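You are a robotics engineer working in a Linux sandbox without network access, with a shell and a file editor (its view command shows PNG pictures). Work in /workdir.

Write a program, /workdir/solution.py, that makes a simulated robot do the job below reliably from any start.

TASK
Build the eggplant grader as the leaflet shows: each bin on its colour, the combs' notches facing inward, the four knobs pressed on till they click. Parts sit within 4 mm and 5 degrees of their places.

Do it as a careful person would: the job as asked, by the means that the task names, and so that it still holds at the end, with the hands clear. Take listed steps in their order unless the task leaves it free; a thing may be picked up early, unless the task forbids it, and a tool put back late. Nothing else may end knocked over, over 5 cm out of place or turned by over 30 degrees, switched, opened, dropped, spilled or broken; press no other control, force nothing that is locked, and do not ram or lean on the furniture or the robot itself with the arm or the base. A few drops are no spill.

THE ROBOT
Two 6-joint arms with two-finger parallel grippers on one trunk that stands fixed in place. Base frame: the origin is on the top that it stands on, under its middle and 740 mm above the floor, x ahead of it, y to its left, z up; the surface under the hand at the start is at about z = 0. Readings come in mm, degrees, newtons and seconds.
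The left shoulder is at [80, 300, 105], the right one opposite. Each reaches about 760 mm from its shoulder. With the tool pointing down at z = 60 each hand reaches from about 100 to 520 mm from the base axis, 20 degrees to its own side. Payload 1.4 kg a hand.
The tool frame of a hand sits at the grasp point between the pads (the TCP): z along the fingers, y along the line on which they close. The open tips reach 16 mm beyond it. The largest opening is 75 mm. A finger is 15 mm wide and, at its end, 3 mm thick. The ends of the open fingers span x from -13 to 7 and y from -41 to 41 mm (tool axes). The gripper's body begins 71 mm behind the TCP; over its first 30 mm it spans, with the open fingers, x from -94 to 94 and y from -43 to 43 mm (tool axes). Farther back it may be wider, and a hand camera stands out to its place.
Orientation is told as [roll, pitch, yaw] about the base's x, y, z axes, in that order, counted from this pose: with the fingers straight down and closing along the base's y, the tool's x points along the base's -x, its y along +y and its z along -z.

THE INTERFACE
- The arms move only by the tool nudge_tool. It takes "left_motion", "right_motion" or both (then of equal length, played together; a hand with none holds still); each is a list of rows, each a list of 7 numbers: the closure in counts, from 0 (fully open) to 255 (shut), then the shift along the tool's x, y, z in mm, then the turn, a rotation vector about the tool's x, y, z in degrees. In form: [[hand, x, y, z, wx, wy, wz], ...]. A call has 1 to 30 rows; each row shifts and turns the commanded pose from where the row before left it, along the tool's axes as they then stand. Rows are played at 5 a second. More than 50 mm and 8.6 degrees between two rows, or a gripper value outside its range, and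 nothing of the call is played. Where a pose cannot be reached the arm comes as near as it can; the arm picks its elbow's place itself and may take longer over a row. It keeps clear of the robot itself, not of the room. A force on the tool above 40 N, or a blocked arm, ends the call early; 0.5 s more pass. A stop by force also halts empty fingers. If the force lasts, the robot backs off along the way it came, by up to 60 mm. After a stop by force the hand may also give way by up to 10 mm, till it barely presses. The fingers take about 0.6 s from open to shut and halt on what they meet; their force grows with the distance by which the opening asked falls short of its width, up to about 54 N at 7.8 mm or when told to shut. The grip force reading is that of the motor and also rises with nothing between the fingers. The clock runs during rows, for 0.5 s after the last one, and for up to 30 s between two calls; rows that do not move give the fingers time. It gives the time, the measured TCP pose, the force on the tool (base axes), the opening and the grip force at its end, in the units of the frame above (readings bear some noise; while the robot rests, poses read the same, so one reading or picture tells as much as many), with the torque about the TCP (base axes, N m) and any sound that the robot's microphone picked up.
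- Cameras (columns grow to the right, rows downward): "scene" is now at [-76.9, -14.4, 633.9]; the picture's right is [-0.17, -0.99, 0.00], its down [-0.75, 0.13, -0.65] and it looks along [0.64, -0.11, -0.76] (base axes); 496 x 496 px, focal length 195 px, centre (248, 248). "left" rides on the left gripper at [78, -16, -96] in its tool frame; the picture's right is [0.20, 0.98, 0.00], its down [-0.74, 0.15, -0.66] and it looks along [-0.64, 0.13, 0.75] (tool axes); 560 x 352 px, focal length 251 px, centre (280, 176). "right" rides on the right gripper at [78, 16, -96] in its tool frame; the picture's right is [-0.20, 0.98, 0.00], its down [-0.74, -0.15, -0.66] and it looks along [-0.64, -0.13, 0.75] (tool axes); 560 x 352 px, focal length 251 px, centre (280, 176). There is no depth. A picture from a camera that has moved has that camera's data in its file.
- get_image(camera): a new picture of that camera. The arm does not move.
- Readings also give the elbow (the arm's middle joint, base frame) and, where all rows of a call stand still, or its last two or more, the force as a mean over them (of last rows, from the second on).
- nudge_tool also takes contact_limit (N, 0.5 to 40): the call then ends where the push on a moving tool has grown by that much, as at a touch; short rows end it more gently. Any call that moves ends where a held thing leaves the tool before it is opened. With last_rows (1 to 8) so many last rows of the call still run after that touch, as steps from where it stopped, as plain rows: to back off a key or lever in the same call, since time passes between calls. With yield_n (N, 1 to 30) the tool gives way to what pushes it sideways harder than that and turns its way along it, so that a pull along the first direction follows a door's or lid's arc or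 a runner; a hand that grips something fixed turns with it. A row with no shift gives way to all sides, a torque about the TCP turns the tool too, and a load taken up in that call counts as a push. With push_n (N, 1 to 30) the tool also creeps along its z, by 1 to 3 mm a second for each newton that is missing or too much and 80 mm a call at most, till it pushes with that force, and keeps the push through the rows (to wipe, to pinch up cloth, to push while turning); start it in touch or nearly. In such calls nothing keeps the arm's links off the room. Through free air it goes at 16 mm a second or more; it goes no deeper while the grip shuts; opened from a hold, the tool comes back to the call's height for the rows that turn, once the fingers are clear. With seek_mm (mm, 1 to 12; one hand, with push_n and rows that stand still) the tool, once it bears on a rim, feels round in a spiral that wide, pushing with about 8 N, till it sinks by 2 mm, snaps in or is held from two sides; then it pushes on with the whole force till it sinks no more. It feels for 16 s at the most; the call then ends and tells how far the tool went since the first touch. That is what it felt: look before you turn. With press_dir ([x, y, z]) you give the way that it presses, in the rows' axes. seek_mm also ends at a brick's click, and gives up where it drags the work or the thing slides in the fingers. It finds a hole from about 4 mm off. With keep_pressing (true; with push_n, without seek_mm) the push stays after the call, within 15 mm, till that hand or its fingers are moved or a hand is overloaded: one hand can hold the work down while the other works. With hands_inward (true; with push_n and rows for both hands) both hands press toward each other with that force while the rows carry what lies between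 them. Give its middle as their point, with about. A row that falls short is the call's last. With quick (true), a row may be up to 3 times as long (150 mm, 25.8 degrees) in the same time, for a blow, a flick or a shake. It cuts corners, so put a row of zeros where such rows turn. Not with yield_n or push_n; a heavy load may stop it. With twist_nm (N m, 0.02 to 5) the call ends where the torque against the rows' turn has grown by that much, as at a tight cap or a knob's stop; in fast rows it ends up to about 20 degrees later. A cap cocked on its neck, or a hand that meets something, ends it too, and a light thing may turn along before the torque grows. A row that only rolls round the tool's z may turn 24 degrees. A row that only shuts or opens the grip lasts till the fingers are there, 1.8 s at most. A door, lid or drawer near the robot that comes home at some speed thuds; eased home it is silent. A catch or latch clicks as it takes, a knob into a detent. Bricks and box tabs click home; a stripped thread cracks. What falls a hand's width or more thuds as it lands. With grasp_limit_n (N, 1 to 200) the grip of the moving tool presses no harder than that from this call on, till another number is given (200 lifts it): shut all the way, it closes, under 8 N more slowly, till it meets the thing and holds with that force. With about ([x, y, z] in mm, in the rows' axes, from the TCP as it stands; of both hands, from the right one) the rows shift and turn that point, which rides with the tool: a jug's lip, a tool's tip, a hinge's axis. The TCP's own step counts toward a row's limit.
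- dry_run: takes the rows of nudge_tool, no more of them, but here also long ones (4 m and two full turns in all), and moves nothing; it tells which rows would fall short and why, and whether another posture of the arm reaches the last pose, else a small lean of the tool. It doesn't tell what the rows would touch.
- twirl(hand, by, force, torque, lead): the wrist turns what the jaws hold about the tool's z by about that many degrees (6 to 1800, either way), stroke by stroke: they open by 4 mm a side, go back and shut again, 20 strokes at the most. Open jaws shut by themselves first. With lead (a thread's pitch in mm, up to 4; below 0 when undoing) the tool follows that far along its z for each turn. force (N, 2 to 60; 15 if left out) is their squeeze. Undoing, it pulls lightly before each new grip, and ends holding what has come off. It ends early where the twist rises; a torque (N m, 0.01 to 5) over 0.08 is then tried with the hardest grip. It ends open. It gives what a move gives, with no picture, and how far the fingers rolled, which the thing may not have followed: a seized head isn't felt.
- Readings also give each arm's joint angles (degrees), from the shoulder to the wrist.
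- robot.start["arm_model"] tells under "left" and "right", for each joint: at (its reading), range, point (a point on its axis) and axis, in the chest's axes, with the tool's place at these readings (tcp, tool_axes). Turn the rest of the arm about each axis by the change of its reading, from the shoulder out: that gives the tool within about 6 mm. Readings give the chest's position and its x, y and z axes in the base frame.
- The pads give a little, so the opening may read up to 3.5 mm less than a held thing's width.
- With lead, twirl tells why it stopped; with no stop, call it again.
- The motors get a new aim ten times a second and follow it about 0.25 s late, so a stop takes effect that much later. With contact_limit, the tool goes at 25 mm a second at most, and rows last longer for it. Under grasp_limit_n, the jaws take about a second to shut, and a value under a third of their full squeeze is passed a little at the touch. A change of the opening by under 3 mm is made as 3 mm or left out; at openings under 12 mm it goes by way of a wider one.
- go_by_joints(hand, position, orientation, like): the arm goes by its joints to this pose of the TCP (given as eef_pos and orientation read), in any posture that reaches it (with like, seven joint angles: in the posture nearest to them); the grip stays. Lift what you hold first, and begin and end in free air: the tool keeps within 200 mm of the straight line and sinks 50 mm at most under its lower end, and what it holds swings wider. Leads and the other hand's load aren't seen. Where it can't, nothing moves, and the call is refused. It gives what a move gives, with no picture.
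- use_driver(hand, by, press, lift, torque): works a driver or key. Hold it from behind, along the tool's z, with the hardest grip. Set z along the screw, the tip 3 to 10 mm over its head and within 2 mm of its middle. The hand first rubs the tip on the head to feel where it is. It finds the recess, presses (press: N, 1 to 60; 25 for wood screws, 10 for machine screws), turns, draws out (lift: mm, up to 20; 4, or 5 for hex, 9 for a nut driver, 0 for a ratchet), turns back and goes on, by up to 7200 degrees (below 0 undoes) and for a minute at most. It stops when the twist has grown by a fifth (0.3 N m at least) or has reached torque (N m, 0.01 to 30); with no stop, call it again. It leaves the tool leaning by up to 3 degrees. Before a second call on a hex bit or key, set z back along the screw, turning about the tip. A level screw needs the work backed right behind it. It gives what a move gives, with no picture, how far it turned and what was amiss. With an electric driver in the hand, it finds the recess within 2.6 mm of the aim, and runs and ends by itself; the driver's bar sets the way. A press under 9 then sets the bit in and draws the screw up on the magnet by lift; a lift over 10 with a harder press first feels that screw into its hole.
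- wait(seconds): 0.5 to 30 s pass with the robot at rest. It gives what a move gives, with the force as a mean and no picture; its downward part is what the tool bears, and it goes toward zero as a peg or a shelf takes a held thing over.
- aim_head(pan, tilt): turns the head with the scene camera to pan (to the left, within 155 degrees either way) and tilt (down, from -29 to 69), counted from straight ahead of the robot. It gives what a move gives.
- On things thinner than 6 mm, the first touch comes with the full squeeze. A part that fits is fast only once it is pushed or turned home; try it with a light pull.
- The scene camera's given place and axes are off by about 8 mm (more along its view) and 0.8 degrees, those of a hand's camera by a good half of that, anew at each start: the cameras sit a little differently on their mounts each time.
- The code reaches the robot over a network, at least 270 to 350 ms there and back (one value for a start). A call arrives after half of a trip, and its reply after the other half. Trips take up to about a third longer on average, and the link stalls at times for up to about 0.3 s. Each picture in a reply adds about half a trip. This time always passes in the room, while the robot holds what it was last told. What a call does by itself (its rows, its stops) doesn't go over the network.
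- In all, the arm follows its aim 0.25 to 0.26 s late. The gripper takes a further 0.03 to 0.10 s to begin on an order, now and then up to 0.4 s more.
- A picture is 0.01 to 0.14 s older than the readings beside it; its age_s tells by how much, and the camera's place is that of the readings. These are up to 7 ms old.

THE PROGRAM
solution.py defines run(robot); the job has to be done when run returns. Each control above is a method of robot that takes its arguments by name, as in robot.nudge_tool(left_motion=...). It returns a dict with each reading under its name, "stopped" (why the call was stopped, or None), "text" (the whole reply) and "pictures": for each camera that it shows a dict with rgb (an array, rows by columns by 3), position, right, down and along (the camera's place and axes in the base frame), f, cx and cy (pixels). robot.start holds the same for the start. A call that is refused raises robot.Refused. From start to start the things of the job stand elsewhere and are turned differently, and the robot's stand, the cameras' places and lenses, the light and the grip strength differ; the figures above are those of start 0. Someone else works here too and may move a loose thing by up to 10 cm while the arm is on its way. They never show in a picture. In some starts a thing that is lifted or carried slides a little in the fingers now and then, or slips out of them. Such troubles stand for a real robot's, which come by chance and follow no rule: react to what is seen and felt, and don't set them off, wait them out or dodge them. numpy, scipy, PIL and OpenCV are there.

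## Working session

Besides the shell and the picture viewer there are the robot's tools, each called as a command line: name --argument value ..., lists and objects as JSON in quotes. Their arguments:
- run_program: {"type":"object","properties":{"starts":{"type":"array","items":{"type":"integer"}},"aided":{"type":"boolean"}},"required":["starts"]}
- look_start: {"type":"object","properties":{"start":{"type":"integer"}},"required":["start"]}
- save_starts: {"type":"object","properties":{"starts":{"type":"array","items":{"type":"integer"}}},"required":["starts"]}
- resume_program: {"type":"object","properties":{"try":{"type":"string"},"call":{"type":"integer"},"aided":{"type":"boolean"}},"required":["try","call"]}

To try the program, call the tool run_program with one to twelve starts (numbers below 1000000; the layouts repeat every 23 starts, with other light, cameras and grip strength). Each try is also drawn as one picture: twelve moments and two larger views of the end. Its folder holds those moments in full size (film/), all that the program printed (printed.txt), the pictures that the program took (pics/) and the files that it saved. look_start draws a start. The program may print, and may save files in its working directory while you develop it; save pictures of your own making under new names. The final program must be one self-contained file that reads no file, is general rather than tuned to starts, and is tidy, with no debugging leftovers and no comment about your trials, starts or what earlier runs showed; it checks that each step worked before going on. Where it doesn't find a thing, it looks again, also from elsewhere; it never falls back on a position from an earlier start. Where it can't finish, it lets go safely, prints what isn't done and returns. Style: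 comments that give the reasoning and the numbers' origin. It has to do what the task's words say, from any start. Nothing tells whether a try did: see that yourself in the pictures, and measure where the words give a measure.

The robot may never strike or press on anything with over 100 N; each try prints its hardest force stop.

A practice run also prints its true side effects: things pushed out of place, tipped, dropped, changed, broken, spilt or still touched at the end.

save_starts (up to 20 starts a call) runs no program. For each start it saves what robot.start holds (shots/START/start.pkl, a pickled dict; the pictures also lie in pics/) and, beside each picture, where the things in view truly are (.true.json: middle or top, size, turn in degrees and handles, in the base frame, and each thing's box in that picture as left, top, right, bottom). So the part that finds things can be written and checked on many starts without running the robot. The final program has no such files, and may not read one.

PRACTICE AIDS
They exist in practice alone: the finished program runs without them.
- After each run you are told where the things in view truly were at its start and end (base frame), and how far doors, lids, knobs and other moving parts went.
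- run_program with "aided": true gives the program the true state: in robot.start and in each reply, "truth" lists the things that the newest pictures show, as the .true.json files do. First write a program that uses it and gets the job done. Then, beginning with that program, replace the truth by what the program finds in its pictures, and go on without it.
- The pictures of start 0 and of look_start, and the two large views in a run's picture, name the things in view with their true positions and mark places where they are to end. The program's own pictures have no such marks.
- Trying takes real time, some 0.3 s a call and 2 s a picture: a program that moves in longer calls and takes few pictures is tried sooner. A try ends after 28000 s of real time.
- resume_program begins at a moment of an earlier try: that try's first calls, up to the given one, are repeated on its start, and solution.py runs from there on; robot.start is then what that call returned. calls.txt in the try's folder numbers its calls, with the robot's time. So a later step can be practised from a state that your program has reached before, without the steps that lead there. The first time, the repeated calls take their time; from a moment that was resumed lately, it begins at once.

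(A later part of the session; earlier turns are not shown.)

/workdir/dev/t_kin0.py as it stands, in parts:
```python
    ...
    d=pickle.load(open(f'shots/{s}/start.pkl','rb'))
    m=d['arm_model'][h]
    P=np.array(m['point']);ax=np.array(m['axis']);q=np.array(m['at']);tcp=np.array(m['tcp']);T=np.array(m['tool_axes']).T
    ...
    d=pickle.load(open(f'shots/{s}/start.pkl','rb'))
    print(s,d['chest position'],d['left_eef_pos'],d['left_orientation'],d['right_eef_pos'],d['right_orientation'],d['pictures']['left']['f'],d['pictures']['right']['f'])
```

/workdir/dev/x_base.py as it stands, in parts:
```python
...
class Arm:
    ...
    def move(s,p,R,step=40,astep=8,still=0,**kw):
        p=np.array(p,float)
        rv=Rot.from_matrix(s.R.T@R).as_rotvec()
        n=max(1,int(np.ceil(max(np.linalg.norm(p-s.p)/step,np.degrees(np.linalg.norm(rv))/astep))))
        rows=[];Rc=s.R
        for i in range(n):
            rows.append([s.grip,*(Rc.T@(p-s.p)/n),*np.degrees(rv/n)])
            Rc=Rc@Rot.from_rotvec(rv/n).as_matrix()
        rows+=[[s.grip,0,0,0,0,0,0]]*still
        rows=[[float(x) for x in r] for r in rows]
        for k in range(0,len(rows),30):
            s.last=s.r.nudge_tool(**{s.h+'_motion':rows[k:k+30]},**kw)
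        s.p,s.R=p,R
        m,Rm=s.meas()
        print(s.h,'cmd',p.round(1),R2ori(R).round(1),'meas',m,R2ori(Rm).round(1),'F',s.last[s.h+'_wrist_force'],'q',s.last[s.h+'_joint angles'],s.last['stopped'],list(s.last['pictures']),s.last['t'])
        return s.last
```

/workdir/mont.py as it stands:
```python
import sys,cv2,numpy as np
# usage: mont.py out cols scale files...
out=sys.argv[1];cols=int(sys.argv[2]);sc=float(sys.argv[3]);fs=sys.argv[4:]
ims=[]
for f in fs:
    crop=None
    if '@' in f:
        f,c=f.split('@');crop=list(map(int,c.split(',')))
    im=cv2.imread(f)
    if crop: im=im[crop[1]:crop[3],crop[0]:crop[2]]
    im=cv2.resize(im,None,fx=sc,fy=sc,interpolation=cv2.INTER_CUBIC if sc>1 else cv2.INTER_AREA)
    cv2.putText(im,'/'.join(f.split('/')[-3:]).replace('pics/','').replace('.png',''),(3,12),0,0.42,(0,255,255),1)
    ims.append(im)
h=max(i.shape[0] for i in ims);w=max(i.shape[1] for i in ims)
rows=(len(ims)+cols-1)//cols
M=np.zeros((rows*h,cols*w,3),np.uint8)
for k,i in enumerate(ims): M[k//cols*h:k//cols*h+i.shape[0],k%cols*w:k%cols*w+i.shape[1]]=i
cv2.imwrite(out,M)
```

```bash
cd /workdir; cat > dev/p10_kin.py <<'E'
import numpy as np
import cv2
from scipy.optimize import least_squares
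from scipy.spatial.transform import Rotation

# ---------------------------------------------------------------------------
# Poses (4 x 4 matrices, mm) and the arms' kinematics
# ---------------------------------------------------------------------------

DOWN = np.diag([-1.0, 1.0, -1.0])      # the tool's axes at orientation [0, 0, 0]
UP = np.array([0.0, 0.0, 1.0])
HANDS = ("left", "right")


def rot(axis, degrees):
    """Rotation matrix about "x", "y", "z" or a unit vector."""
    if isinstance(axis, str):
        axis = np.eye(3)["xyz".index(axis)]
    return Rotation.from_rotvec(np.asarray(axis, float) * np.radians(degrees)).as_matrix()


def pose(p=(0, 0, 0), R=None):
    T = np.eye(4)
    T[:3, 3] = p
    if R is not None:
        T[:3, :3] = R
    return T


def flat(x, y, yaw, z=0.0):
    """Pose of a thing that stands level."""
    return pose((x, y, z), rot("z", yaw))


def inv(T):
    return pose(-T[:3, :3].T @ T[:3, 3], T[:3, :3].T)


def apply(T, points):
    return np.asarray(points, float) @ T[:3, :3].T + T[:3, 3]


def shifted(T, d):
    """T moved by d along the axes of the frame that T is given in."""
    return pose(T[:3, 3] + d, T[:3, :3])


def rotvec(R):
    """Rotation vector in degrees."""
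    return np.degrees(Rotation.from_matrix(R).as_rotvec())


def turn(v):
    """Rotation matrix of a rotation vector in degrees."""
    return Rotation.from_rotvec(np.radians(v)).as_matrix()


def twist(v):
    """Pose from a shift (mm) and a rotation vector (degrees)."""
    return pose(v[:3], turn(v[3:6]))


def untwist(T):
    return np.r_[T[:3, 3], rotvec(T[:3, :3])]


def gap(A, B):
    """Distance (mm) and angle (degrees) between two poses."""
    return np.linalg.norm(A[:3, 3] - B[:3, 3]), np.linalg.norm(rotvec(A[:3, :3].T @ B[:3, :3]))


def blend(A, B, s):
    """The pose a share s of the straight way from A to B."""
    R = A[:3, :3] @ turn(s * rotvec(A[:3, :3].T @ B[:3, :3]))
    return pose(A[:3, 3] + s * (B[:3, 3] - A[:3, 3]), R)


def yaw_of(T):
    return np.degrees(np.arctan2(T[1, 0], T[0, 0]))


def wrap(a, period=360.0):
    return (a + period / 2) % period - period / 2


def unit(v):
    return v / np.maximum(np.linalg.norm(v, axis=-1, keepdims=True), 1e-12)


def tool_pose(p, yaw=0.0, lean=0.0, roll=0.0):
    """Tool at p whose fingers lean forward by lean, forward being the direction yaw."""
    return pose(p, rot("z", yaw) @ rot("y", -lean) @ rot("x", roll) @ DOWN)


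# Link lengths and ranges from robot.start["arm_model"].  Joint angles are kept as the right arm
# reads them; the left arm reads joints 1, 5 and 6 mirrored.
ARM_AXIS = {"left": np.array([60.0, 300.0, 0.0]), "right": np.array([60.0, -300.0, 0.0])}
SHOULDER = (20.0, 105.0)               # out from the arm's upright axis, and height
UPPER_ARM = 264.0
FOREARM = np.hypot(245.0, 60.0)
FOREARM_KINK = np.degrees(np.arctan2(60.0, 245.0))
WRIST_DROP = 74.0                      # joint 4 to where joints 5 and 6 cross
WRIST_TO_TCP = np.array([44.0, 0.0, 166.3])
Q_LOW = np.array([-140.0, -88.0, 2.0, -88.0, 2.0, -118.0])
Q_HIGH = np.array([140.0, 118.0, 175.0, 88.0, 178.0, 118.0])


def read_joints(reading, hand):
    q = np.array(reading[hand + "_joint angles"], float)[[0, 1, 3, 4, 5, 6]]
    if hand == "left":
        q = q * [-1, 1, 1, 1, -1, -1] + [0, 0, 0, 0, 180, 0]
    return q


def _turns(axis, degrees):
    """Rotation matrices about a coordinate axis (0, 1, 2) for an array of angles."""
    a = np.radians(np.asarray(degrees, float))
    R = np.zeros(a.shape + (3, 3))
    i, j = (axis + 1) % 3, (axis + 2) % 3
    R[..., axis, axis] = 1
    R[..., i, i] = R[..., j, j] = np.cos(a)
    R[..., j, i] = np.sin(a)
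    R[..., i, j] = -np.sin(a)
    return R


def chain(hand, q):
    """Tool pose, a point on each joint's axis and each axis, for joint angles (..., 6)."""
    q = np.asarray(q, float)
    R1 = _turns(2, q[..., 0])
    R2 = R1 @ _turns(1, q[..., 1])
    R3 = R2 @ _turns(1, q[..., 2] - 90)
    R4 = R3 @ _turns(1, q[..., 3] - 90)
    R5 = R4 @ _turns(0, 90 - q[..., 4])
    R6 = R5 @ _turns(2, -q[..., 5]) @ DOWN
    foot = ARM_AXIS[hand] + 0 * R1[..., 0]
    shoulder = foot + R1 @ np.array([SHOULDER[0], 0, SHOULDER[1]])
    elbow = shoulder + R2[..., 2] * UPPER_ARM
    wrist = elbow + R3 @ np.array([245.0, 0, 60.0])
    cross = wrist - R4[..., 2] * WRIST_DROP
    T = np.zeros(q.shape[:-1] + (4, 4))
    T[..., :3, :3] = R6
    T[..., :3, 3] = cross + R6 @ WRIST_TO_TCP
    T[..., 3, 3] = 1
    points = np.stack([foot, shoulder, elbow, wrist, cross, cross], -2)
    axes = np.stack([R1[..., 2], R1[..., 1], R1[..., 1], R1[..., 1], -R4[..., 0], -R5[..., 2]], -2)
    return T, points, axes


def fk(hand, q):
    return chain(hand, q)[0]


def ik(hand, T):
    """Joint angles (elbow up) for tool poses (..., 4, 4); NaN where the arm is too short."""
    R = T[..., :3, :3]
    cross = T[..., :3, 3] - R @ WRIST_TO_TCP - ARM_AXIS[hand]
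    q1 = np.degrees(np.arctan2(cross[..., 1], cross[..., 0]))
    M = _turns(2, -q1) @ R @ DOWN      # = Ry(pitch) Rx(90 - q5) Rz(-q6)
    q5 = 90 + np.degrees(np.arcsin(np.clip(M[..., 1, 2], -1, 1)))
    pitch = np.arctan2(M[..., 0, 2], M[..., 2, 2])
    q6 = -np.degrees(np.arctan2(M[..., 1, 0], M[..., 1, 1]))
    out = np.hypot(cross[..., 0], cross[..., 1]) + WRIST_DROP * np.sin(pitch) - SHOULDER[0]
    up = cross[..., 2] + WRIST_DROP * np.cos(pitch) - SHOULDER[1]
    span = np.hypot(out, up)
    with np.errstate(invalid="ignore"):
        bend = np.arccos((span ** 2 - UPPER_ARM ** 2 - FOREARM ** 2) / (2 * UPPER_ARM * FOREARM))
    q2 = np.degrees(np.arctan2(out, up)
                    - np.arctan2(FOREARM * np.sin(bend), UPPER_ARM + FOREARM * np.cos(bend)))
    q3 = np.degrees(bend) + FOREARM_KINK
    q4 = 180 + np.degrees(pitch) - q2 - q3
    return np.stack([q1, q2, q3, q4, q5, q6], -1)


def joint_room(q):
    """Degrees left to the nearest joint stop, or to a stretched elbow; -99 if out of reach."""
    low = np.maximum(Q_LOW, [-140, -50, FOREARM_KINK + 14, -88, 20, -118])
    high = np.minimum(Q_HIGH, [140, 100, 165, 88, 160, 118])
    return np.nan_to_num(np.minimum(q - low, high - q).min(-1), nan=-99.0)


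def read_pose(reading, hand):
    R = Rotation.from_euler("xyz", reading[hand + "_orientation"], degrees=True).as_matrix()
    return pose(reading[hand + "_eef_pos"], R @ DOWN)
E
cat > dev/t_kin1.py <<'E'
import pickle,sys
exec(open('dev/p10_kin.py').read())
np.set_printoptions(precision=2,suppress=True,linewidth=170)
for s in [0,4,13]:
    d=pickle.load(open(f'shots/{s}/start.pkl','rb'))
    for h in HANDS:
        q=read_joints(d,h);T=read_pose(d,h)
        print(q,ik(h,T),gap(fk(h,q),T))
q=np.array([30.5, 4.3, 110.7, 61.0, 92.3, -59.5]);print(fk('left',q*[-1,1,1,1,-1,-1]+[0,0,0,0,180,0]))
q=np.random.uniform([-90,-20,30,-60,30,-110],[90,80,150,85,150,110],(1000,6));print(np.nanmax(abs(ik('left',fk('left',q))-q),1).round(3).mean())
print('z range by r and lean')
for lean in [-10,0,10,20,30,40,50,60,75,90]:
    o=''
    for r in range(100,760,50):
        zs=np.arange(0,600,5)
        ok=joint_room(ik('right',np.array([tool_pose((60+r,-300,z),0,lean) for z in zs])))>2
        o+=' %3d-%3d'%(zs[ok].min(),zs[ok].max()) if ok.any() else '    -   '
    print('%3d'%lean,o)
print('   ',''.join(' %7d'%r for r in range(100,760,50)))
E
python3 dev/t_kin1.py
```

```text
[-0.4 25.2 78.  77.6 90.3 -0.3] [-0.38 25.16 78.13 77.51 90.31 -0.38] (np.float64(0.3347126449431699), np.float64(0.10013332959820785))
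[ 0.4 25.9 73.7 81.8 89.8  0.3] [ 0.39 25.93 73.62 81.95 89.79  0.29] (np.float64(0.4212285061850136), np.float64(0.09924327499677284))
[-0.4 25.2 75.6 80.1 90.2 -0.4] [-0.44 25.12 75.77 80.01 90.21 -0.44] (np.float64(0.4763156315707937), np.float64(0.0064363612870604455))
[-37.3   6.1  99.   75.   90.4 -37.3] [-37.29   6.09  98.99  74.97  90.42 -37.29] (np.float64(0.15645204806197288), np.float64(0.0477510802073522))
[-0.4 25.2 75.8 79.9 90.2 -0.4] [-0.44 25.13 75.89 79.78 90.21 -0.44] (np.float64(0.2964074448526079), np.float64(0.10156914056752653))
[-43.7   4.9 100.4  74.6  90.6 -43.6] [-43.74   4.82 100.44  74.61  90.57 -43.64] (np.float64(0.3172261260601414), np.float64(0.041542262783694175))
[[ -0.     1.     0.08 325.22]
 [  1.     0.    -0.   195.48]
 [ -0.     0.08  -1.    79.47]
 [  0.     0.     0.     1.  ]]
7.28928
z range by r and lean
-10    0-120   0-135   0-135   0-130   0-110   0- 80   0- 30    -       -       -       -       -       -       -   
  0    0-140   0-160   0-170   0-170   0-160   0-135   0-100   0- 40    -       -       -       -       -       -   
 10    0-155   0-185   0-200   0-205   0-205   0-190   0-165   0-120   0- 30    -       -       -       -       -   
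 20  135-180   0-215   0-240   0-250   0-250   0-240   0-220   0-190   0-125   0- 10    -       -       -       -   
 30     -    115-255   0-280   0-295   0-300   0-290   0-275   0-245   0-195   0-120    -       -       -       -   
 40     -    220-295  20-325   0-340   0-345   0-345   0-330   0-295   0-255   0-195   0-115    -       -       -   
 50     -    280-350 220-375  35-390   0-395   0-390   0-375   0-345   0-310   0-265   0-200   0-105    -       -   
 60     -    335-405 290-430 205-440  50-445   0-435   0-415   0-395   0-365   0-325   0-270   0-200   0- 75    -   
 75     -    410-485 380-505 325-510 125-505  85-495   0-485   0-465   0-440   0-405   0-360   0-305   0-220   0- 40
 90     -       -    455-565 410-570 330-570 170-560  80-550  60-535  30-510   0-480   0-440   0-390   0-320   0-205
         100     150     200     250     300     350     400     450     500     550     600     650     700     750
```

```bash
cd /workdir; cat > dev/x_arm.py <<'E'
import pickle
np.set_printoptions(precision=2,suppress=True,linewidth=200)
LOG=[];PICS=[]
class XArm:
    def __init__(s,robot,hand):
        s.r=robot;s.h=hand;s.last=robot.start;s.grip=0
        s.cmd=read_pose(s.last,hand)
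    def note(s,tag):
        q=read_joints(s.last,s.h);qc=ik(s.h,s.cmd)
        LOG.append(dict(tag=tag,h=s.h,q=q,qc=qc,T=read_pose(s.last,s.h),cmd=s.cmd.copy(),F=s.last[s.h+'_wrist_force'],tq=s.last[s.h+'_ft_torque']))
        print(tag,s.h,'q',q,'q-qc',ik(s.h,read_pose(s.last,s.h))-qc,'dp',read_pose(s.last,s.h)[:3,3]-s.cmd[:3,3],'F',s.last[s.h+'_wrist_force'],s.last['stopped'],'REACH' if 'out of reach' in s.last['text'] else '')
    def jump(s,T):
        o=Rotation.from_matrix(T[:3,:3]@DOWN).as_euler('xyz',degrees=True)
        s.last=s.r.go_by_joints(hand=s.h,position=T[:3,3].tolist(),orientation=o.tolist());s.cmd=T;s.note('jump')
    def move(s,T,still=0,step=40,**kw):
        q0=ik(s.h,s.cmd);q1=ik(s.h,T)
        if joint_room(q1)<1: print('skip',T[:3,3],q1);return False
        d,a=gap(s.cmd,T)
        n=max(1,int(np.ceil(max(d/step,a/6,abs(q1-q0).max()/7))))
        rows=[];P=s.cmd
        for i in range(1,n+1):
            N=fk(s.h,q0+(q1-q0)*i/n)
            rows.append([s.grip,*map(float,untwist(inv(P)@N))]);P=N
        rows+=[[s.grip,0,0,0,0,0,0]]*still
        for k in range(0,len(rows),30):
            s.last=s.r.nudge_tool(**{s.h+'_motion':rows[k:k+30]},**kw)
        s.cmd=T;s.note('move');return True
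    def pic(s,cam=None):
        r=s.r.get_image(camera=cam or s.h)
        PICS.append(dict(cam=cam or s.h,pic=r['pictures'][cam or s.h],q=read_joints(s.last,s.h),T=read_pose(s.last,s.h),truth=r.get('truth'),width=s.last[s.h+'_width']))
    def see(s,T):
        if s.move(T): s.pic()
def dump():
    pickle.dump((LOG,PICS),open('data.pkl','wb'))
E
cat dev/p10_kin.py dev/x_arm.py > solution.py; cat >> solution.py <<'E'
def run(robot):
    L=XArm(robot,'left');R=XArm(robot,'right')
    L.jump(tool_pose((350,330,220),0,20))
    R.jump(tool_pose((350,-300,220),0,20))
    for p,y,l,r in [((330,-120,150),0,0,0),((280,-120,150),0,0,0),((250,-120,110),0,0,0),((280,-170,110),45,0,0),((330,-200,110),90,0,0),((330,-170,150),90,-20,10),
        ((330,-100,200),90,-30,20),((330,-100,200),-60,-20,-30),((330,-100,110),-60,-10,-10),
        ((300,-200,80),0,0,0),((330,-240,70),0,-10,0),((230,-240,70),0,0,0),((260,-220,70),90,0,0),((420,-220,70),90,0,0),((420,-260,70),-70,0,0),((300,-270,70),-70,0,0),
        ((300,-20,70),0,0,0),((350,20,70),70,5,0),
        ((280,-330,120),0,0,0),((340,-340,80),0,-10,0),((320,-330,80),-90,0,0),((240,-420,80),-90,0,0),((240,-420,80),20,0,0),
        ((280,-300,180),0,20,0),((290,60,200),75,30,0),((300,100,180),75,35,0),((240,40,160),60,25,0),((360,60,160),90,40,0),((300,-300,180),0,20,0)]:
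        R.see(tool_pose(p,y,l,r))
    for p,y,l,r in [((300,300,200),0,15,0),((290,200,190),-60,15,0),((300,190,175),-90,0,-10),((230,160,175),0,10,0),((300,150,175),0,10,0),((350,150,175),0,20,0),((300,100,190),70,-10,-25),((300,90,190),0,20,0),((350,20,150),-30,25,0),((350,20,80),-30,10,0),((330,20,70),0,5,0),((350,20,180),-30,25,0),((300,300,200),0,15,0),
       ((250,300,100),0,0,0),((200,300,60),0,0,0),((330,300,50),0,0,0),((480,240,100),0,10,0),((500,240,80),-80,0,-15),((500,260,80),80,0,15),((300,300,150),0,10,0)]:
        L.see(tool_pose(p,y,l,r))
    rng=np.random.default_rng(0)
    q=ik('right',tool_pose((350,-300,190),0,25))
    R.move(fk('right',q))
    for k in range(40):
        sc=[3,1,0.5,0.3][k//10]
        q=q+rng.normal(size=6)*sc*[1,.6,.6,1,1,1]
        R.move(fk('right',q))
    R.move(R.cmd,still=10)
    dump()
E
```

```text
(no output)
```

run_program --starts '[0]'

```text
start 0: the program ran to its end; ended at 176 s after 130 calls; force stops 0; side effects: none; picture: runs/005_start0/film.png
truly, at the start (base frame, mm): grader base middle [340.0, -113.0, 16.0], turned -90.0 degrees; size bin middle [221.0, -436.0, 20.0], turned 83.0 degrees; size bin middle [313.0, -337.0, 20.0], turned -99.0 degrees; size bin middle [372.0, -554.0, 20.0], turned -86.0 degrees; size bin middle [535.0, -525.0, 20.0], turned 28.0 degrees; tall comb middle [294.0, 179.0, 72.0], turned -82.0 degrees; keeper bar middle [291.0, 252.0, 7.0], turned -93.0 degrees; short comb middle [302.0, 125.0, 60.0], turned -82.0 degrees; keeper bar middle [228.0, 321.0, 7.0], turned 79.0 degrees; grading rod middle [522.0, 238.0, 18.0], turned 176.0 degrees; grading rod middle [553.0, 236.0, 18.0], turned 176.0 degrees; grading rod middle [584.0, 234.0, 18.0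], turned 176.0 degrees; grading rod middle [615.0, 232.0, 18.0], turned 176.0 degrees; push knob middle [490.0, -319.0, 9.0], turned 126.0 degrees; push knob middle [240.0, -563.0, 9.0], turned 131.0 degrees; push knob middle [489.0, -131.0, 9.0], turned 65.0 degrees
truly, at the end (base frame, mm): grader base middle [340.0, -113.0, 16.0], turned -90.0 degrees; size bin middle [221.0, -436.0, 20.0], turned 83.0 degrees; size bin middle [313.0, -337.0, 20.0], turned -99.0 degrees; size bin middle [372.0, -554.0, 20.0], turned -86.0 degrees; size bin middle [535.0, -525.0, 20.0], turned 28.0 degrees; tall comb middle [294.0, 179.0, 72.0], turned -82.0 degrees; keeper bar middle [291.0, 252.0, 7.0], turned -93.0 degrees; short comb middle [302.0, 125.0, 60.0], turned -82.0 degrees; keeper bar middle [228.0, 321.0, 7.0], turned 79.0 degrees; grading rod middle [522.0, 238.0, 18.0], turned 176.0 degrees; grading rod middle [553.0, 236.0, 18.0], turned 176.0 degrees; grading rod middle [584.0, 234.0, 18.0], turned 176.0 degrees; grading rod middle [615.0, 232.0, 18.0], turned 176.0 degrees; push knob middle [490.0, -319.0, 9.0], turned 126.0 degrees; push knob middle [489.0, -131.0, 9.0], turned 65.0 degrees; push knob middle [497.0, -242.0, 9.0], turned -43.0 degrees
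85  0.33  0.74] F [-1.6, -0.6, 0.1] None 
move right q [ -0.2   0.7 100.2  57.8  78.9  19.9] q-qc [ 0.23 -0.39  0.23 -0.07  0.03 -0.06] dp [-1.06  1.18  0.9 ] F [-0.5, 0.0, -0.8] None 
move right q [-0.1  1.  99.4 58.  78.8 20.4] q-qc [ 0.19 -0.04  0.07  0.12  0.32 -0.  ] dp [-0.85  0.19 -0.53] F [-2.3, -0.5, -0.8] None 
move right q [-0.2  1.  99.4 57.8 78.8 20.2] q-qc [ 0.16 -0.01  0.14  0.28  0.32  0.44] dp [-1.64  0.33 -1.09] F [1.2, 0.3, 0.4] None 
move right q [-0.1  1.  99.2 56.6 79.  20. ] q-qc [0.14 0.04 0.37 0.3  0.22 0.45] dp [-2.53  0.52 -2.55] F [-0.1, -0.6, -1.3] None 
move right q [-0.3  1.  99.2 56.6 78.8 19.3] q-qc [ 0.17  0.07 -0.13  0.3   0.04  0.47] dp [-0.71  1.19  0.07] F [0.8, 0.9, -0.1] None 
move right q [ 0.2  0.9 99.6 56.5 79.2 19.3] q-qc [-0.11 -0.31  0.02  0.06 -0.06  0.21] dp [-0.44 -0.31  1.59] F [1.7, 0.5, 2.0] None 
move right q [ 0.3  1.  99.6 56.6 78.6 19.1] q-qc [-0.32 -0.21  0.37 -0.24  0.36  0.21] dp [-0.2  -2.69 -0.83] F [-0.8, 0.0, -2.3] None 
move right q [ 0.5  1.  99.6 56.7 78.4 19.1] q-qc [-0.06 -0.04  0.28 -0.14  0.23 -0.02] dp [-0.4  -1.01 -1.35] F [-0.8, 0.0, -0.2] None 
move right q [ 0.4  1.  99.6 56.7 78.  19. ] q-qc [ 0.02 -0.27  0.22 -0.01  0.47  0.35] dp [-0.8  -0.94  0.04] F [-1.5, 0.1, -0.4] None 
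move right q [ 0.5  1.  99.6 57.  77.4 18.6] q-qc [-0.27 -0.25  0.21 -0.08  0.24  0.07] dp [-0.32 -2.13  0.09] F [-0.3, -0.4, -1.4] None 
move right q [ 0.6  1.  99.5 57.1 77.2 18.9] q-qc [-0.02 -0.36  0.32  0.05  0.52  0.18] dp [-1.49 -1.42 -0.19] F [-0.5, 0.1, -0.8] None 
move right q [ 0.7  1.1 99.4 56.6 76.7 19.2] q-qc [-0.17 -0.19  0.16  0.04  0.27  0.05] dp [-0.64 -1.71 -0.07] F [0.9, -0.2, 1.0] None 
move right q [ 0.8  1.3 99.3 56.8 76.8 19.3] q-qc [-0.06 -0.43  0.2   0.09  0.35 -0.03] dp [-1.28 -1.33  0.9 ] F [-0.8, -0.4, -0.5] None 
move right q [ 0.8  1.2 99.3 57.2 76.8 19.1] q-qc [-0.07 -0.36  0.36 -0.46  0.29  0.4 ] dp [ 0.41 -0.9   0.25] F [2.1, 0.4, 0.6] None 
move right q [ 0.7  1.2 99.3 57.6 77.1 19. ] q-qc [-0.02 -0.41  0.43 -0.49  0.26  0.42] dp [ 0.22 -0.52  0.24] F [0.3, 0.0, -0.9] None 
move right q [ 0.6  1.2 99.3 57.4 77.1 19.1] q-qc [ 0.04 -0.26  0.57 -0.24  0.01  0.03] dp [-1.43  0.23 -1.37] F [0.2, 0.5, -0.1] None 
move right q [ 0.1  1.2 99.  57.3 76.3 18.9] q-qc [-0.02 -0.16  0.7  -0.12  0.15  0.07] dp [-2.16 -0.46 -2.86] F [0.2, 0.6, 0.2] None 
move right q [ 0.1  1.2 99.  57.3 76.3 18.9] q-qc [-0.01 -0.16  0.68 -0.13  0.19  0.17] dp [-2.06 -0.46 -2.76] F [0.1, -0.4, -0.8] None
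```

```bash
cd /workdir; cut -c1-170 runs/005_start0/printed.txt | head -56; python3 mont.py v/a.png 4 0.8 $(ls runs/005_start0/pics/*_right.png | tail -n +2)
```

```text
jump left q [ 6.1 -1.2 82.7 78.2 91.8  5.6] q-qc [-0.16 -0.38 -0.54  0.48 -0.31 -0.17] dp [-1.4 -0.2  4. ] F [0.4, -0.3, 0.7] None 
jump right q [ 0.2 -1.1 83.1 77.7 89.9  0. ] q-qc [ 0.2   0.14 -0.57  0.13 -0.1  -0.  ] dp [1.2 1.3 2. ] F [-1.2, 0.5, -0.7] None 
move right q [29.9 20.2 74.7 85.  89.8 29.8] q-qc [ 0.05 -0.27  0.02  0.15 -0.17 -0.05] dp [-1.2  0.2  1.5] F [-1.3, 0.1, -2.5] None 
move right q [34.2 10.9 86.8 82.6 89.8 34.1] q-qc [-0.04  0.24 -0.43  0.45 -0.17 -0.14] dp [-0.2  0.1  0.9] F [1.4, 0.0, 0.5] None 
move right q [ 37.5   5.3 102.4  72.5  89.7  37.4] q-qc [-0.12  0.24 -0.19  0.21 -0.32 -0.22] dp [-0.2  0.2  0. ] F [1.7, 1.4, 1.5] None 
move right q [ 32.8   5.6 102.1  72.4  90.  -12. ] q-qc [ 0.18 -0.24  0.26  0.08  0.02  0.28] dp [-1.8  0.   0.1] F [0.5, 1.3, 0.1] None 
move right q [ 28.4   7.  100.4  72.5  90.2 -61.4] q-qc [ 0.37 -0.49  0.39 -0.03  0.18  0.57] dp [-2.3  0.5  0.8] F [0.4, -0.1, 0.0] None 
skip [ 330. -170.  150.] [ 37.26  29.51  68.9  101.88  99.38 -49.29]
skip [ 330. -100.  200.] [ 44.05    nan    nan    nan  95.73 -38.72]
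skip [ 330. -100.  200.] [22.84   nan   nan   nan 76.61 73.42]
move right q [25.2 23.3 82.7 84.7 81.4 82.9] q-qc [ 0.48 -0.5   0.32 -0.25  0.27  0.  ] dp [-1.8  1.4  1. ] F [-3.0, -1.2, -0.6] None 
move right q [ 19.7   7.4 107.2  65.6  89.8  20.1] q-qc [ 0.29  0.21  0.07 -0.03 -0.2   0.69] dp [-1.   2.2 -1.1] F [1.2, 1.0, 0.2] None 
move right q [10.1 19.9 96.1 73.4 88.6 10.1] q-qc [ 0.16 -0.87  1.05 -0.63  0.34  0.27] dp [-2.1 -0.4 -0.1] F [-0.6, 0.0, -0.3] None 
move right q [ 15.7  -9.5 125.9  63.6  89.9  15.7] q-qc [ 0.07  0.07  0.06 -0.03 -0.03 -0.03] dp [-0.3  0.2 -0.4] F [2.3, 0.1, 0.7] None 
move right q [ 31.8  -6.6 123.4  63.5  89.9 -57.7] q-qc [-0.02 -0.01  0.03  0.29 -0.08  0.48] dp [-1.6 -0.6  0. ] F [-2.8, -1.3, -2.6] None 
move right q [ 19.2  23.8  88.1  67.8  90.2 -70.7] q-qc [ 0.17 -1.01  1.4  -0.64  0.19  0.27] dp [-3.5 -0.6  0.3] F [-3.0, -0.5, -1.5] None 
move right q [ 0.  23.5 88.7 68.  90.2 69.7] q-qc [ 0.21 -0.02  0.17  0.09  0.2  -0.19] dp [-1.5  0.7 -0.7] F [3.5, 0.7, 0.8] None 
move right q [ -2.2  -2.1 118.8  63.5  90.2  67.9] q-qc [ 0.31  0.1  -0.55  0.6   0.17  0.41] dp [0.4 0.9 1.9] F [2.5, -0.7, 0.9] None 
move right q [44.3 28.6 80.7 70.3 89.9 44.7] q-qc [-0.3  -0.43  0.14 -0.13 -0.14  0.1 ] dp [ 1.3 -0.8  2.1] F [-2.1, -1.8, -0.8] None 
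move right q [ 49.2  43.2  56.9  75.2  88.6 -19.9] q-qc [ 0.01 -0.37  0.41 -0.2   0.44  0.81] dp [ 0. -1.  1.] F [-2.1, -3.5, -0.6] None 
move right q [ -6.2  -0.9 106.8  74.1  90.1  -6.3] q-qc [ 0.3   0.45 -0.3  -0.16  0.1   0.2 ] dp [ 2.2  0.8 -0.6] F [3.1, -0.1, 1.2] None 
move right q [-6.4 21.5 91.4 76.8 91.  -6.5] q-qc [ 0.11 -0.46  0.31 -0.14 -0.12 -0.09] dp [-0.6  0.9  1. ] F [1.9, -0.6, 0.5] None 
move right q [-15.9   0.8 114.1  65.4  90.2  73.7] q-qc [-0.05  0.14 -0.16  0.28  0.18 -0.44] dp [-0.9 -0.6  0. ] F [0.7, -0.4, 0.1] None 
move right q [-41.7  -5.4 120.2  65.3  90.6  48.4] q-qc [ 0.62 -0.14  0.29 -0.04  0.63  0.72] dp [-0.3  1.4 -1. ] F [1.7, -1.2, -0.2] None 
move right q [-25.4  -5.3 119.9  65.3  90.1 -44.7] q-qc [-0.04 -0.31  0.28  0.04  0.14  0.66] dp [-1.7  0.6  0.1] F [-1.0, 0.5, -1.0] None 
move right q [ -0.1 -18.6 107.9  70.9  89.9  -0.1] q-qc [-0.11 -0.04  0.64 -0.5  -0.14 -0.1 ] dp [ 0.1 -0.1 -2.7] F [0.1, -0.4, -1.5] None 
move right q [ 55.5  19.4  66.6  65.7  80.8 -16.5] q-qc [ 0.15 -0.4   0.56  0.02  0.45  0.62] dp [-1.6 -1.8 -0.4] F [-2.3, -2.5, -1.6] None 
move right q [ 56.7  22.5  68.   55.6  80.1 -15.1] q-qc [-0.01 -0.45 -0.21  0.31  0.52  0.05] dp [ 0.7 -1.8  4.1] F [0.1, -1.6, 0.2] None 
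move right q [62.1 11.9 84.5 58.3 90.9  1.9] q-qc [-0.12  0.29 -0.21 -0.48 -0.04 -0.11] dp [ 2.1  2.3 -0.2] F [2.2, 1.8, 1.3] None 
move right q [ 44.   24.   72.   53.9  62.7 -38.2] q-qc [ 0.3  -0.11  0.04  0.17  0.38  0.49] dp [-2.   0.3  0.1] F [-1.2, -0.6, -2.2] None 
move right q [  0.3 -14.3 104.3  69.7  90.1   0. ] q-qc [ 0.33  0.1   0.   -0.4   0.11  0.03] dp [ 1.8  1.1 -0.1] F [-1.1, 0.4, -1.0] None 
move left q [ 0.2 -7.9 93.4 79.6 90.3  0. ] q-qc [ 0.21  0.78 -1.09  0.41  0.3   0.01] dp [2.7 0.  1.8] F [0.8, 0.1, 0.8] None 
move left q [-23.2  -6.2  94.5  79.5  98.8  35.4] q-qc [ 0.19 -0.11  0.01  0.01 -0.13 -0.22] dp [0.1 1.1 0.4] F [0.6, -0.2, 1.3] None 
skip [300. 190. 175.] [-29.8   11.69  81.01  96.    94.95  60.57]
move left q [-37.2  -9.4 100.7  80.8  84.2 -36.7] q-qc [-0.01  0.41 -0.38  0.06  0.21  0.07] dp [ 0.8 -1.4  0.2] F [0.0, 0.5, -0.1] None 
move left q [-30.7   3.5  88.5  79.2  84.7 -30.1] q-qc [-0.13 -0.26  0.18 -0.05 -0.18  0.08] dp [-0.7  0.3  0.4] F [-0.8, 0.7, -1.3] None 
move left q [-29.    4.7  87.6  70.3  80.7 -27.3] q-qc [-0.35 -0.36 -0.02  0.63  0.18 -0.18] dp [-3.8 -0.9  1.6] F [0.6, -0.5, 1.4] None 
move left q [ -29.6  -16.3  111.2   59.    94.7 -102.6] q-qc [-0.39  0.31 -0.21  0.15 -0.44 -0.07] dp [-0.1 -0.9 -0.9] F [1.8, -0.8, 2.2] None 
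move left q [-43.2   5.1  83.8  76.2  76.6 -41.7] q-qc [-0.09 -0.18  0.24 -0.03  0.12 -0.37] dp [-1.2 -0.3 -0.2] F [1.9, -1.6, 1.0] None 
move left q [-45.3  15.5  81.7  58.6  83.  -14.5] q-qc [-0.19 -0.39  0.16  0.39 -0.61 -0.73] dp [-1.7  1.6  1.4] F [-1.7, 1.9, -1.5] None 
move left q [-44.   29.3  76.8  63.6  87.5 -13.6] q-qc [-0.5  -0.94  1.19 -0.92 -0.22 -0.27] dp [-2.8 -1.6  1. ] F [-1.7, 1.5, -1.0] None 
move left q [-43.2  30.3  77.6  68.1  87.  -42.9] q-qc [-0.14 -0.13 -0.11 -0.1   0.37  0.08] dp [-0.7 -2.1  1.4] F [2.1, -2.7, 0.9] None 
move left q [-45.   18.2  72.4  66.3  83.9 -14.2] q-qc [ 0.14  0.98 -0.58  0.69  0.22 -0.45] dp [ 0.2 -0.2 -4.2] F [-1.3, 1.3, -1.4] None 
move left q [-0.9 -8.6 94.4 79.1 89.4 -0.7] q-qc [-0.87  0.1  -0.22  0.02 -0.58 -0.65] dp [ 0.7 -2.5  0.6] F [2.0, -0.5, 1.5] None 
move left q [ -0.8  -8.8 118.1  70.2  89.9  -0.5] q-qc [-0.73 -0.74  0.33 -0.09 -0.1  -0.53] dp [-1.1 -2.5  0.9] F [0.5, 1.0, 1.7] None 
move left q [ -0.5 -16.9 132.7  64.4  89.8  -0.5] q-qc [-0.48  1.19 -1.86  0.88 -0.2  -0.48] dp [ 5.  -1.   4.7] F [0.4, -0.6, 1.1] None REACH
move left q [  0.   11.4 108.1  60.3  89.8   0. ] q-qc [-0.01 -0.13 -1.11  1.04 -0.2  -0.01] dp [1.8 0.5 5.2] F [-2.6, -0.1, 0.3] None 
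move left q [-7.6 36.8 59.5 73.4 88.8 -7.4] q-qc [ 0.21  0.89 -2.49  1.18  0.2   0.31] dp [4.4 0.6 4.6] F [-4.0, 0.9, -1.2] None 
skip [500. 240.  80.] [-11.07    nan    nan    nan  95.34  69.59]
skip [500. 260.  80.] [ -0.48    nan    nan    nan  87.55 -80.8 ]
move left q [ -0.3  -4.6 101.3  74.3  89.8  -0.3] q-qc [-0.28  1.71 -2.69  1.98 -0.14 -0.28] dp [ 3.1 -1.   5.1] F [2.0, -0.6, 1.3] None 
move right q [ 0.  -8.1 98.3 65.1 90.   0. ] q-qc [ 0.02 -0.08  0.3   0.18  0.01  0.02] dp [-1.8  0.1 -1.4] F [-0.6, 1.2, -2.0] None 
move right q [ 0.3 -8.1 98.9 65.2 88.7  1. ] q-qc [-0.1   0.11 -0.19 -0.17  0.25 -0.1 ] dp [ 1.52 -1.27  0.66] F [1.5, -1.1, 0.7] None 
move right q [ 4.2 -6.8 98.2 61.9 86.9  1.5] q-qc [-0.15 -0.32  0.35  0.31  0.31  0.26] dp [-2.65 -1.71 -0.73] F [-1.5, -0.5, -2.5] None 
move right q [-2.7 -6.8 96.  59.7 85.   0.5] q-qc [-0.01  0.13  0.37  0.32  0.12  0.26] dp [-2.09 -0.14 -3.31] F [-0.4, 1.4, -1.2] None 
move right q [-1.6 -5.5 95.5 63.2 83.2  1. ] q-qc [-0.23 -0.45  0.06 -0.12  0.21 -0.31] dp [-0.32 -2.06  1.98] F [-0.5, -0.6, -0.3] None 
```

View /workdir/v/a.png

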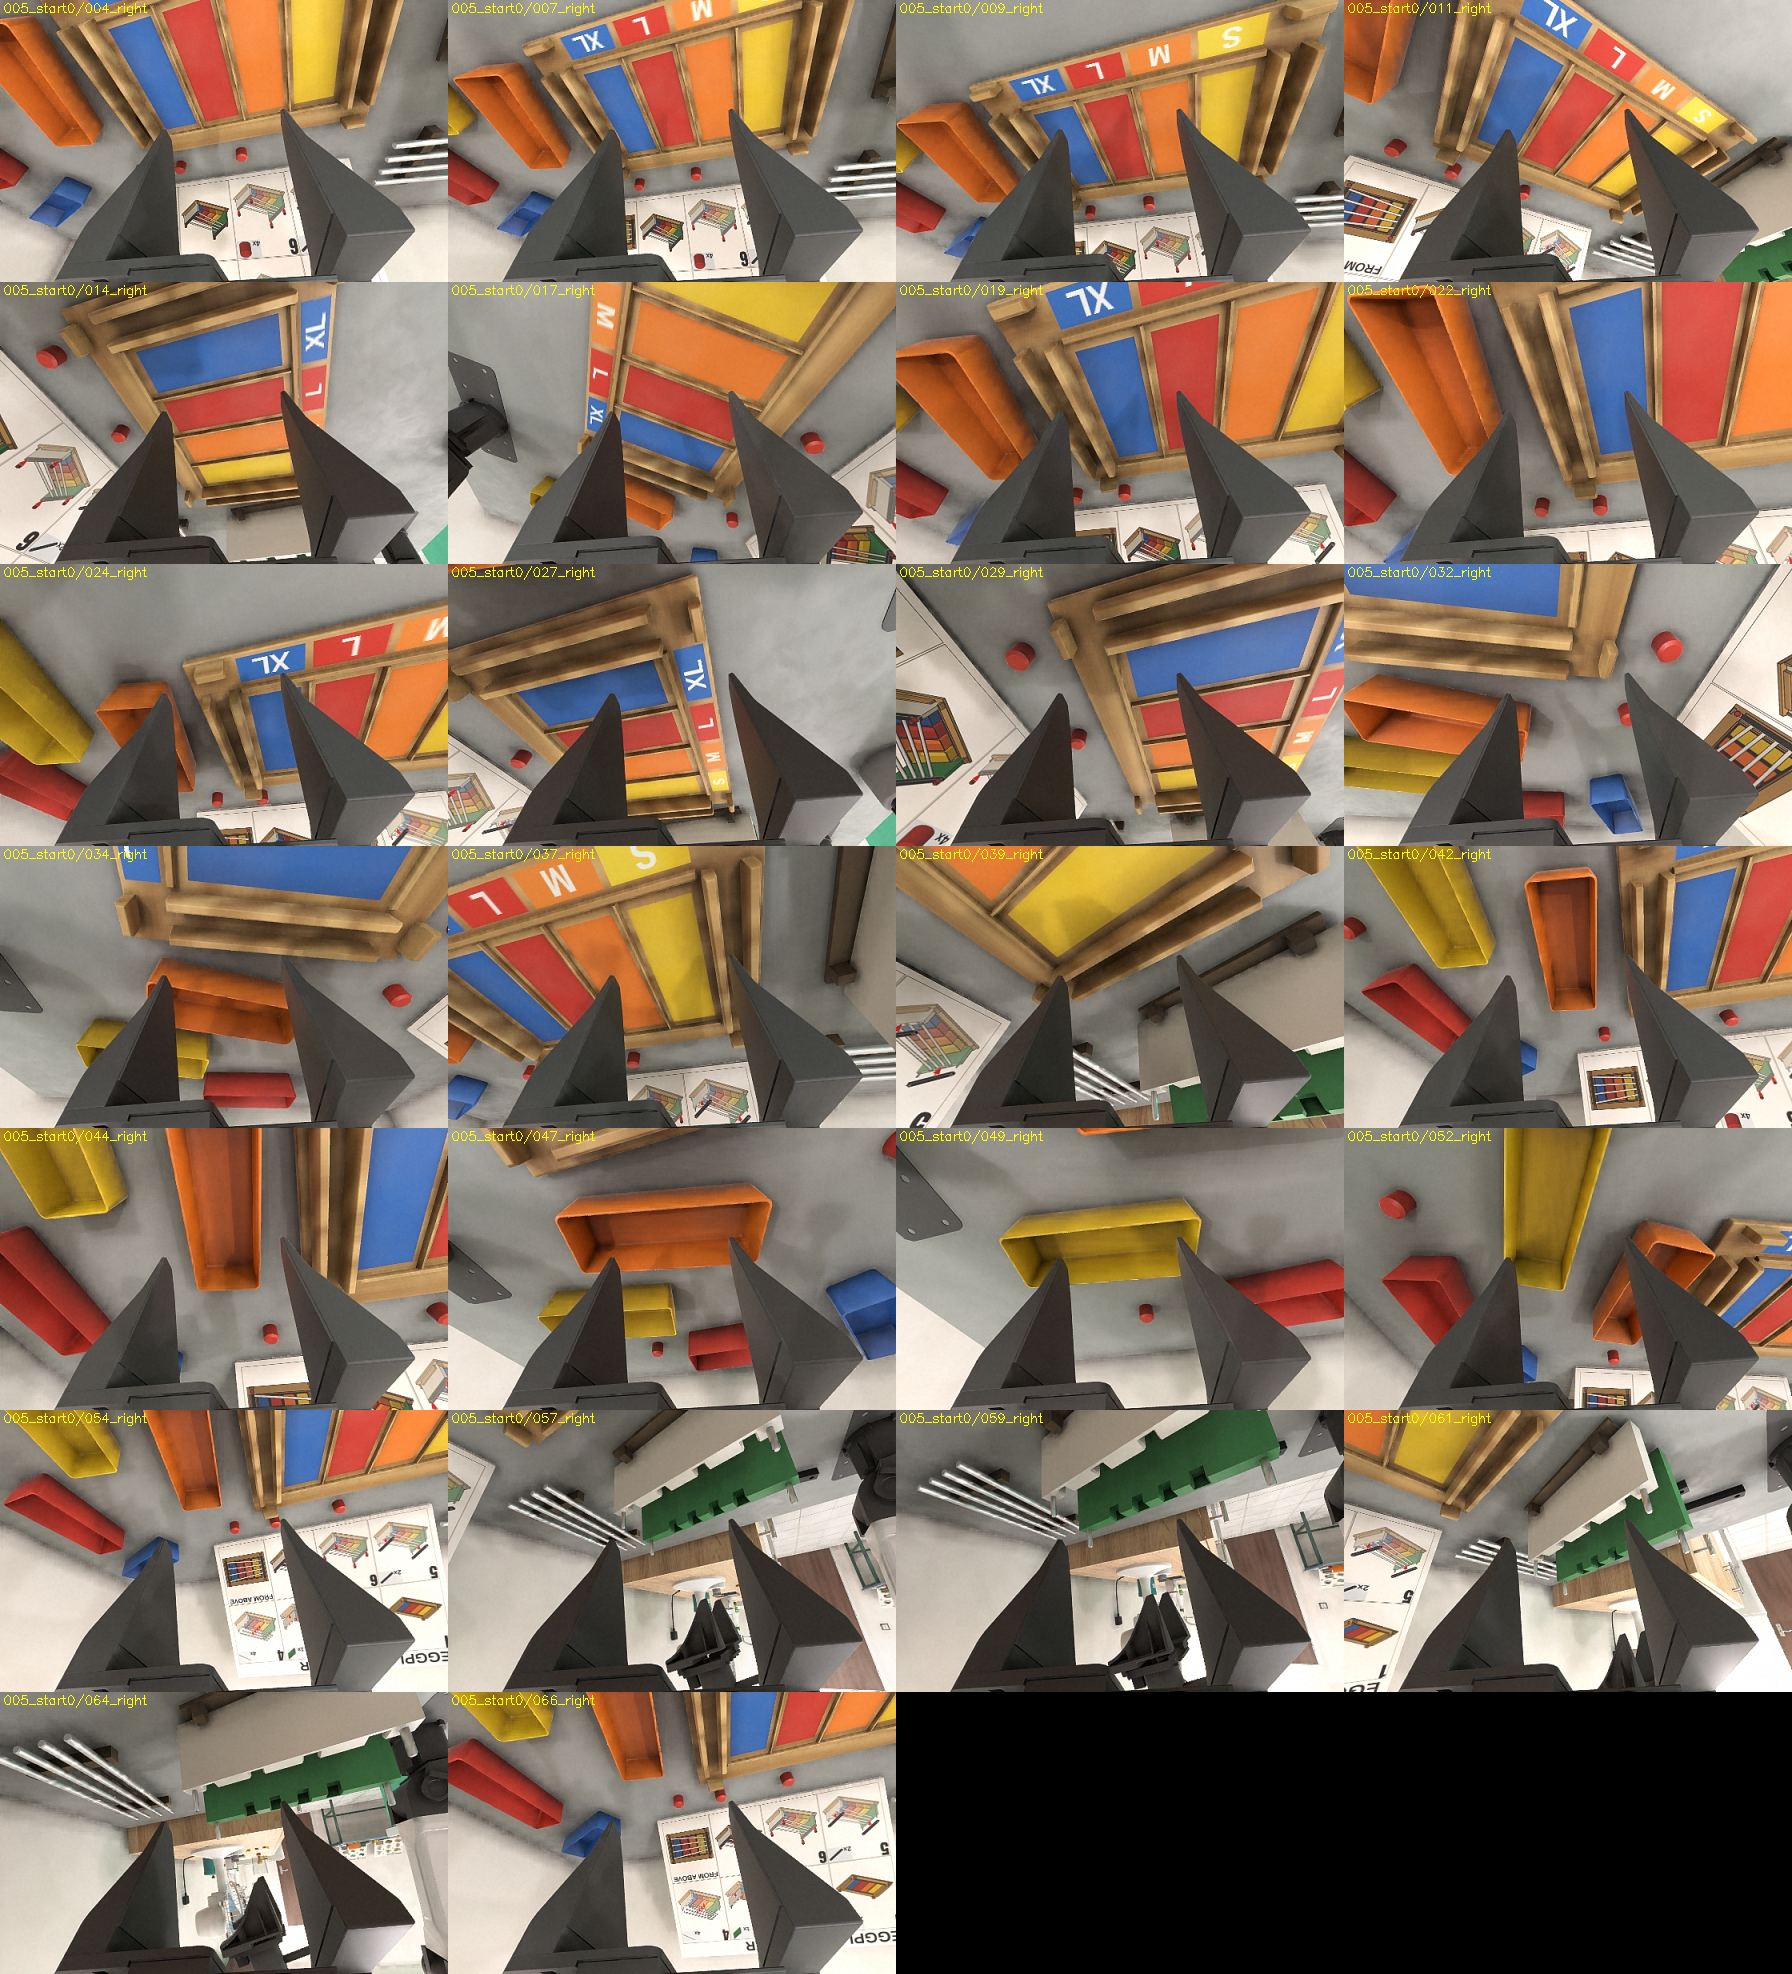

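```bash
cd /workdir; P=runs/005_start0/pics; python3 mont.py v/a.png 2 1.6 $P/007_right.png $P/019_right.png $P/034_right.png $P/039_right.png $P/029_right.png $P/022_right.png; python3 mont.py v/b.png 3 1 $(ls $P/*_left.png | tail -n +3| head -15)
```

```text
(no output)
```

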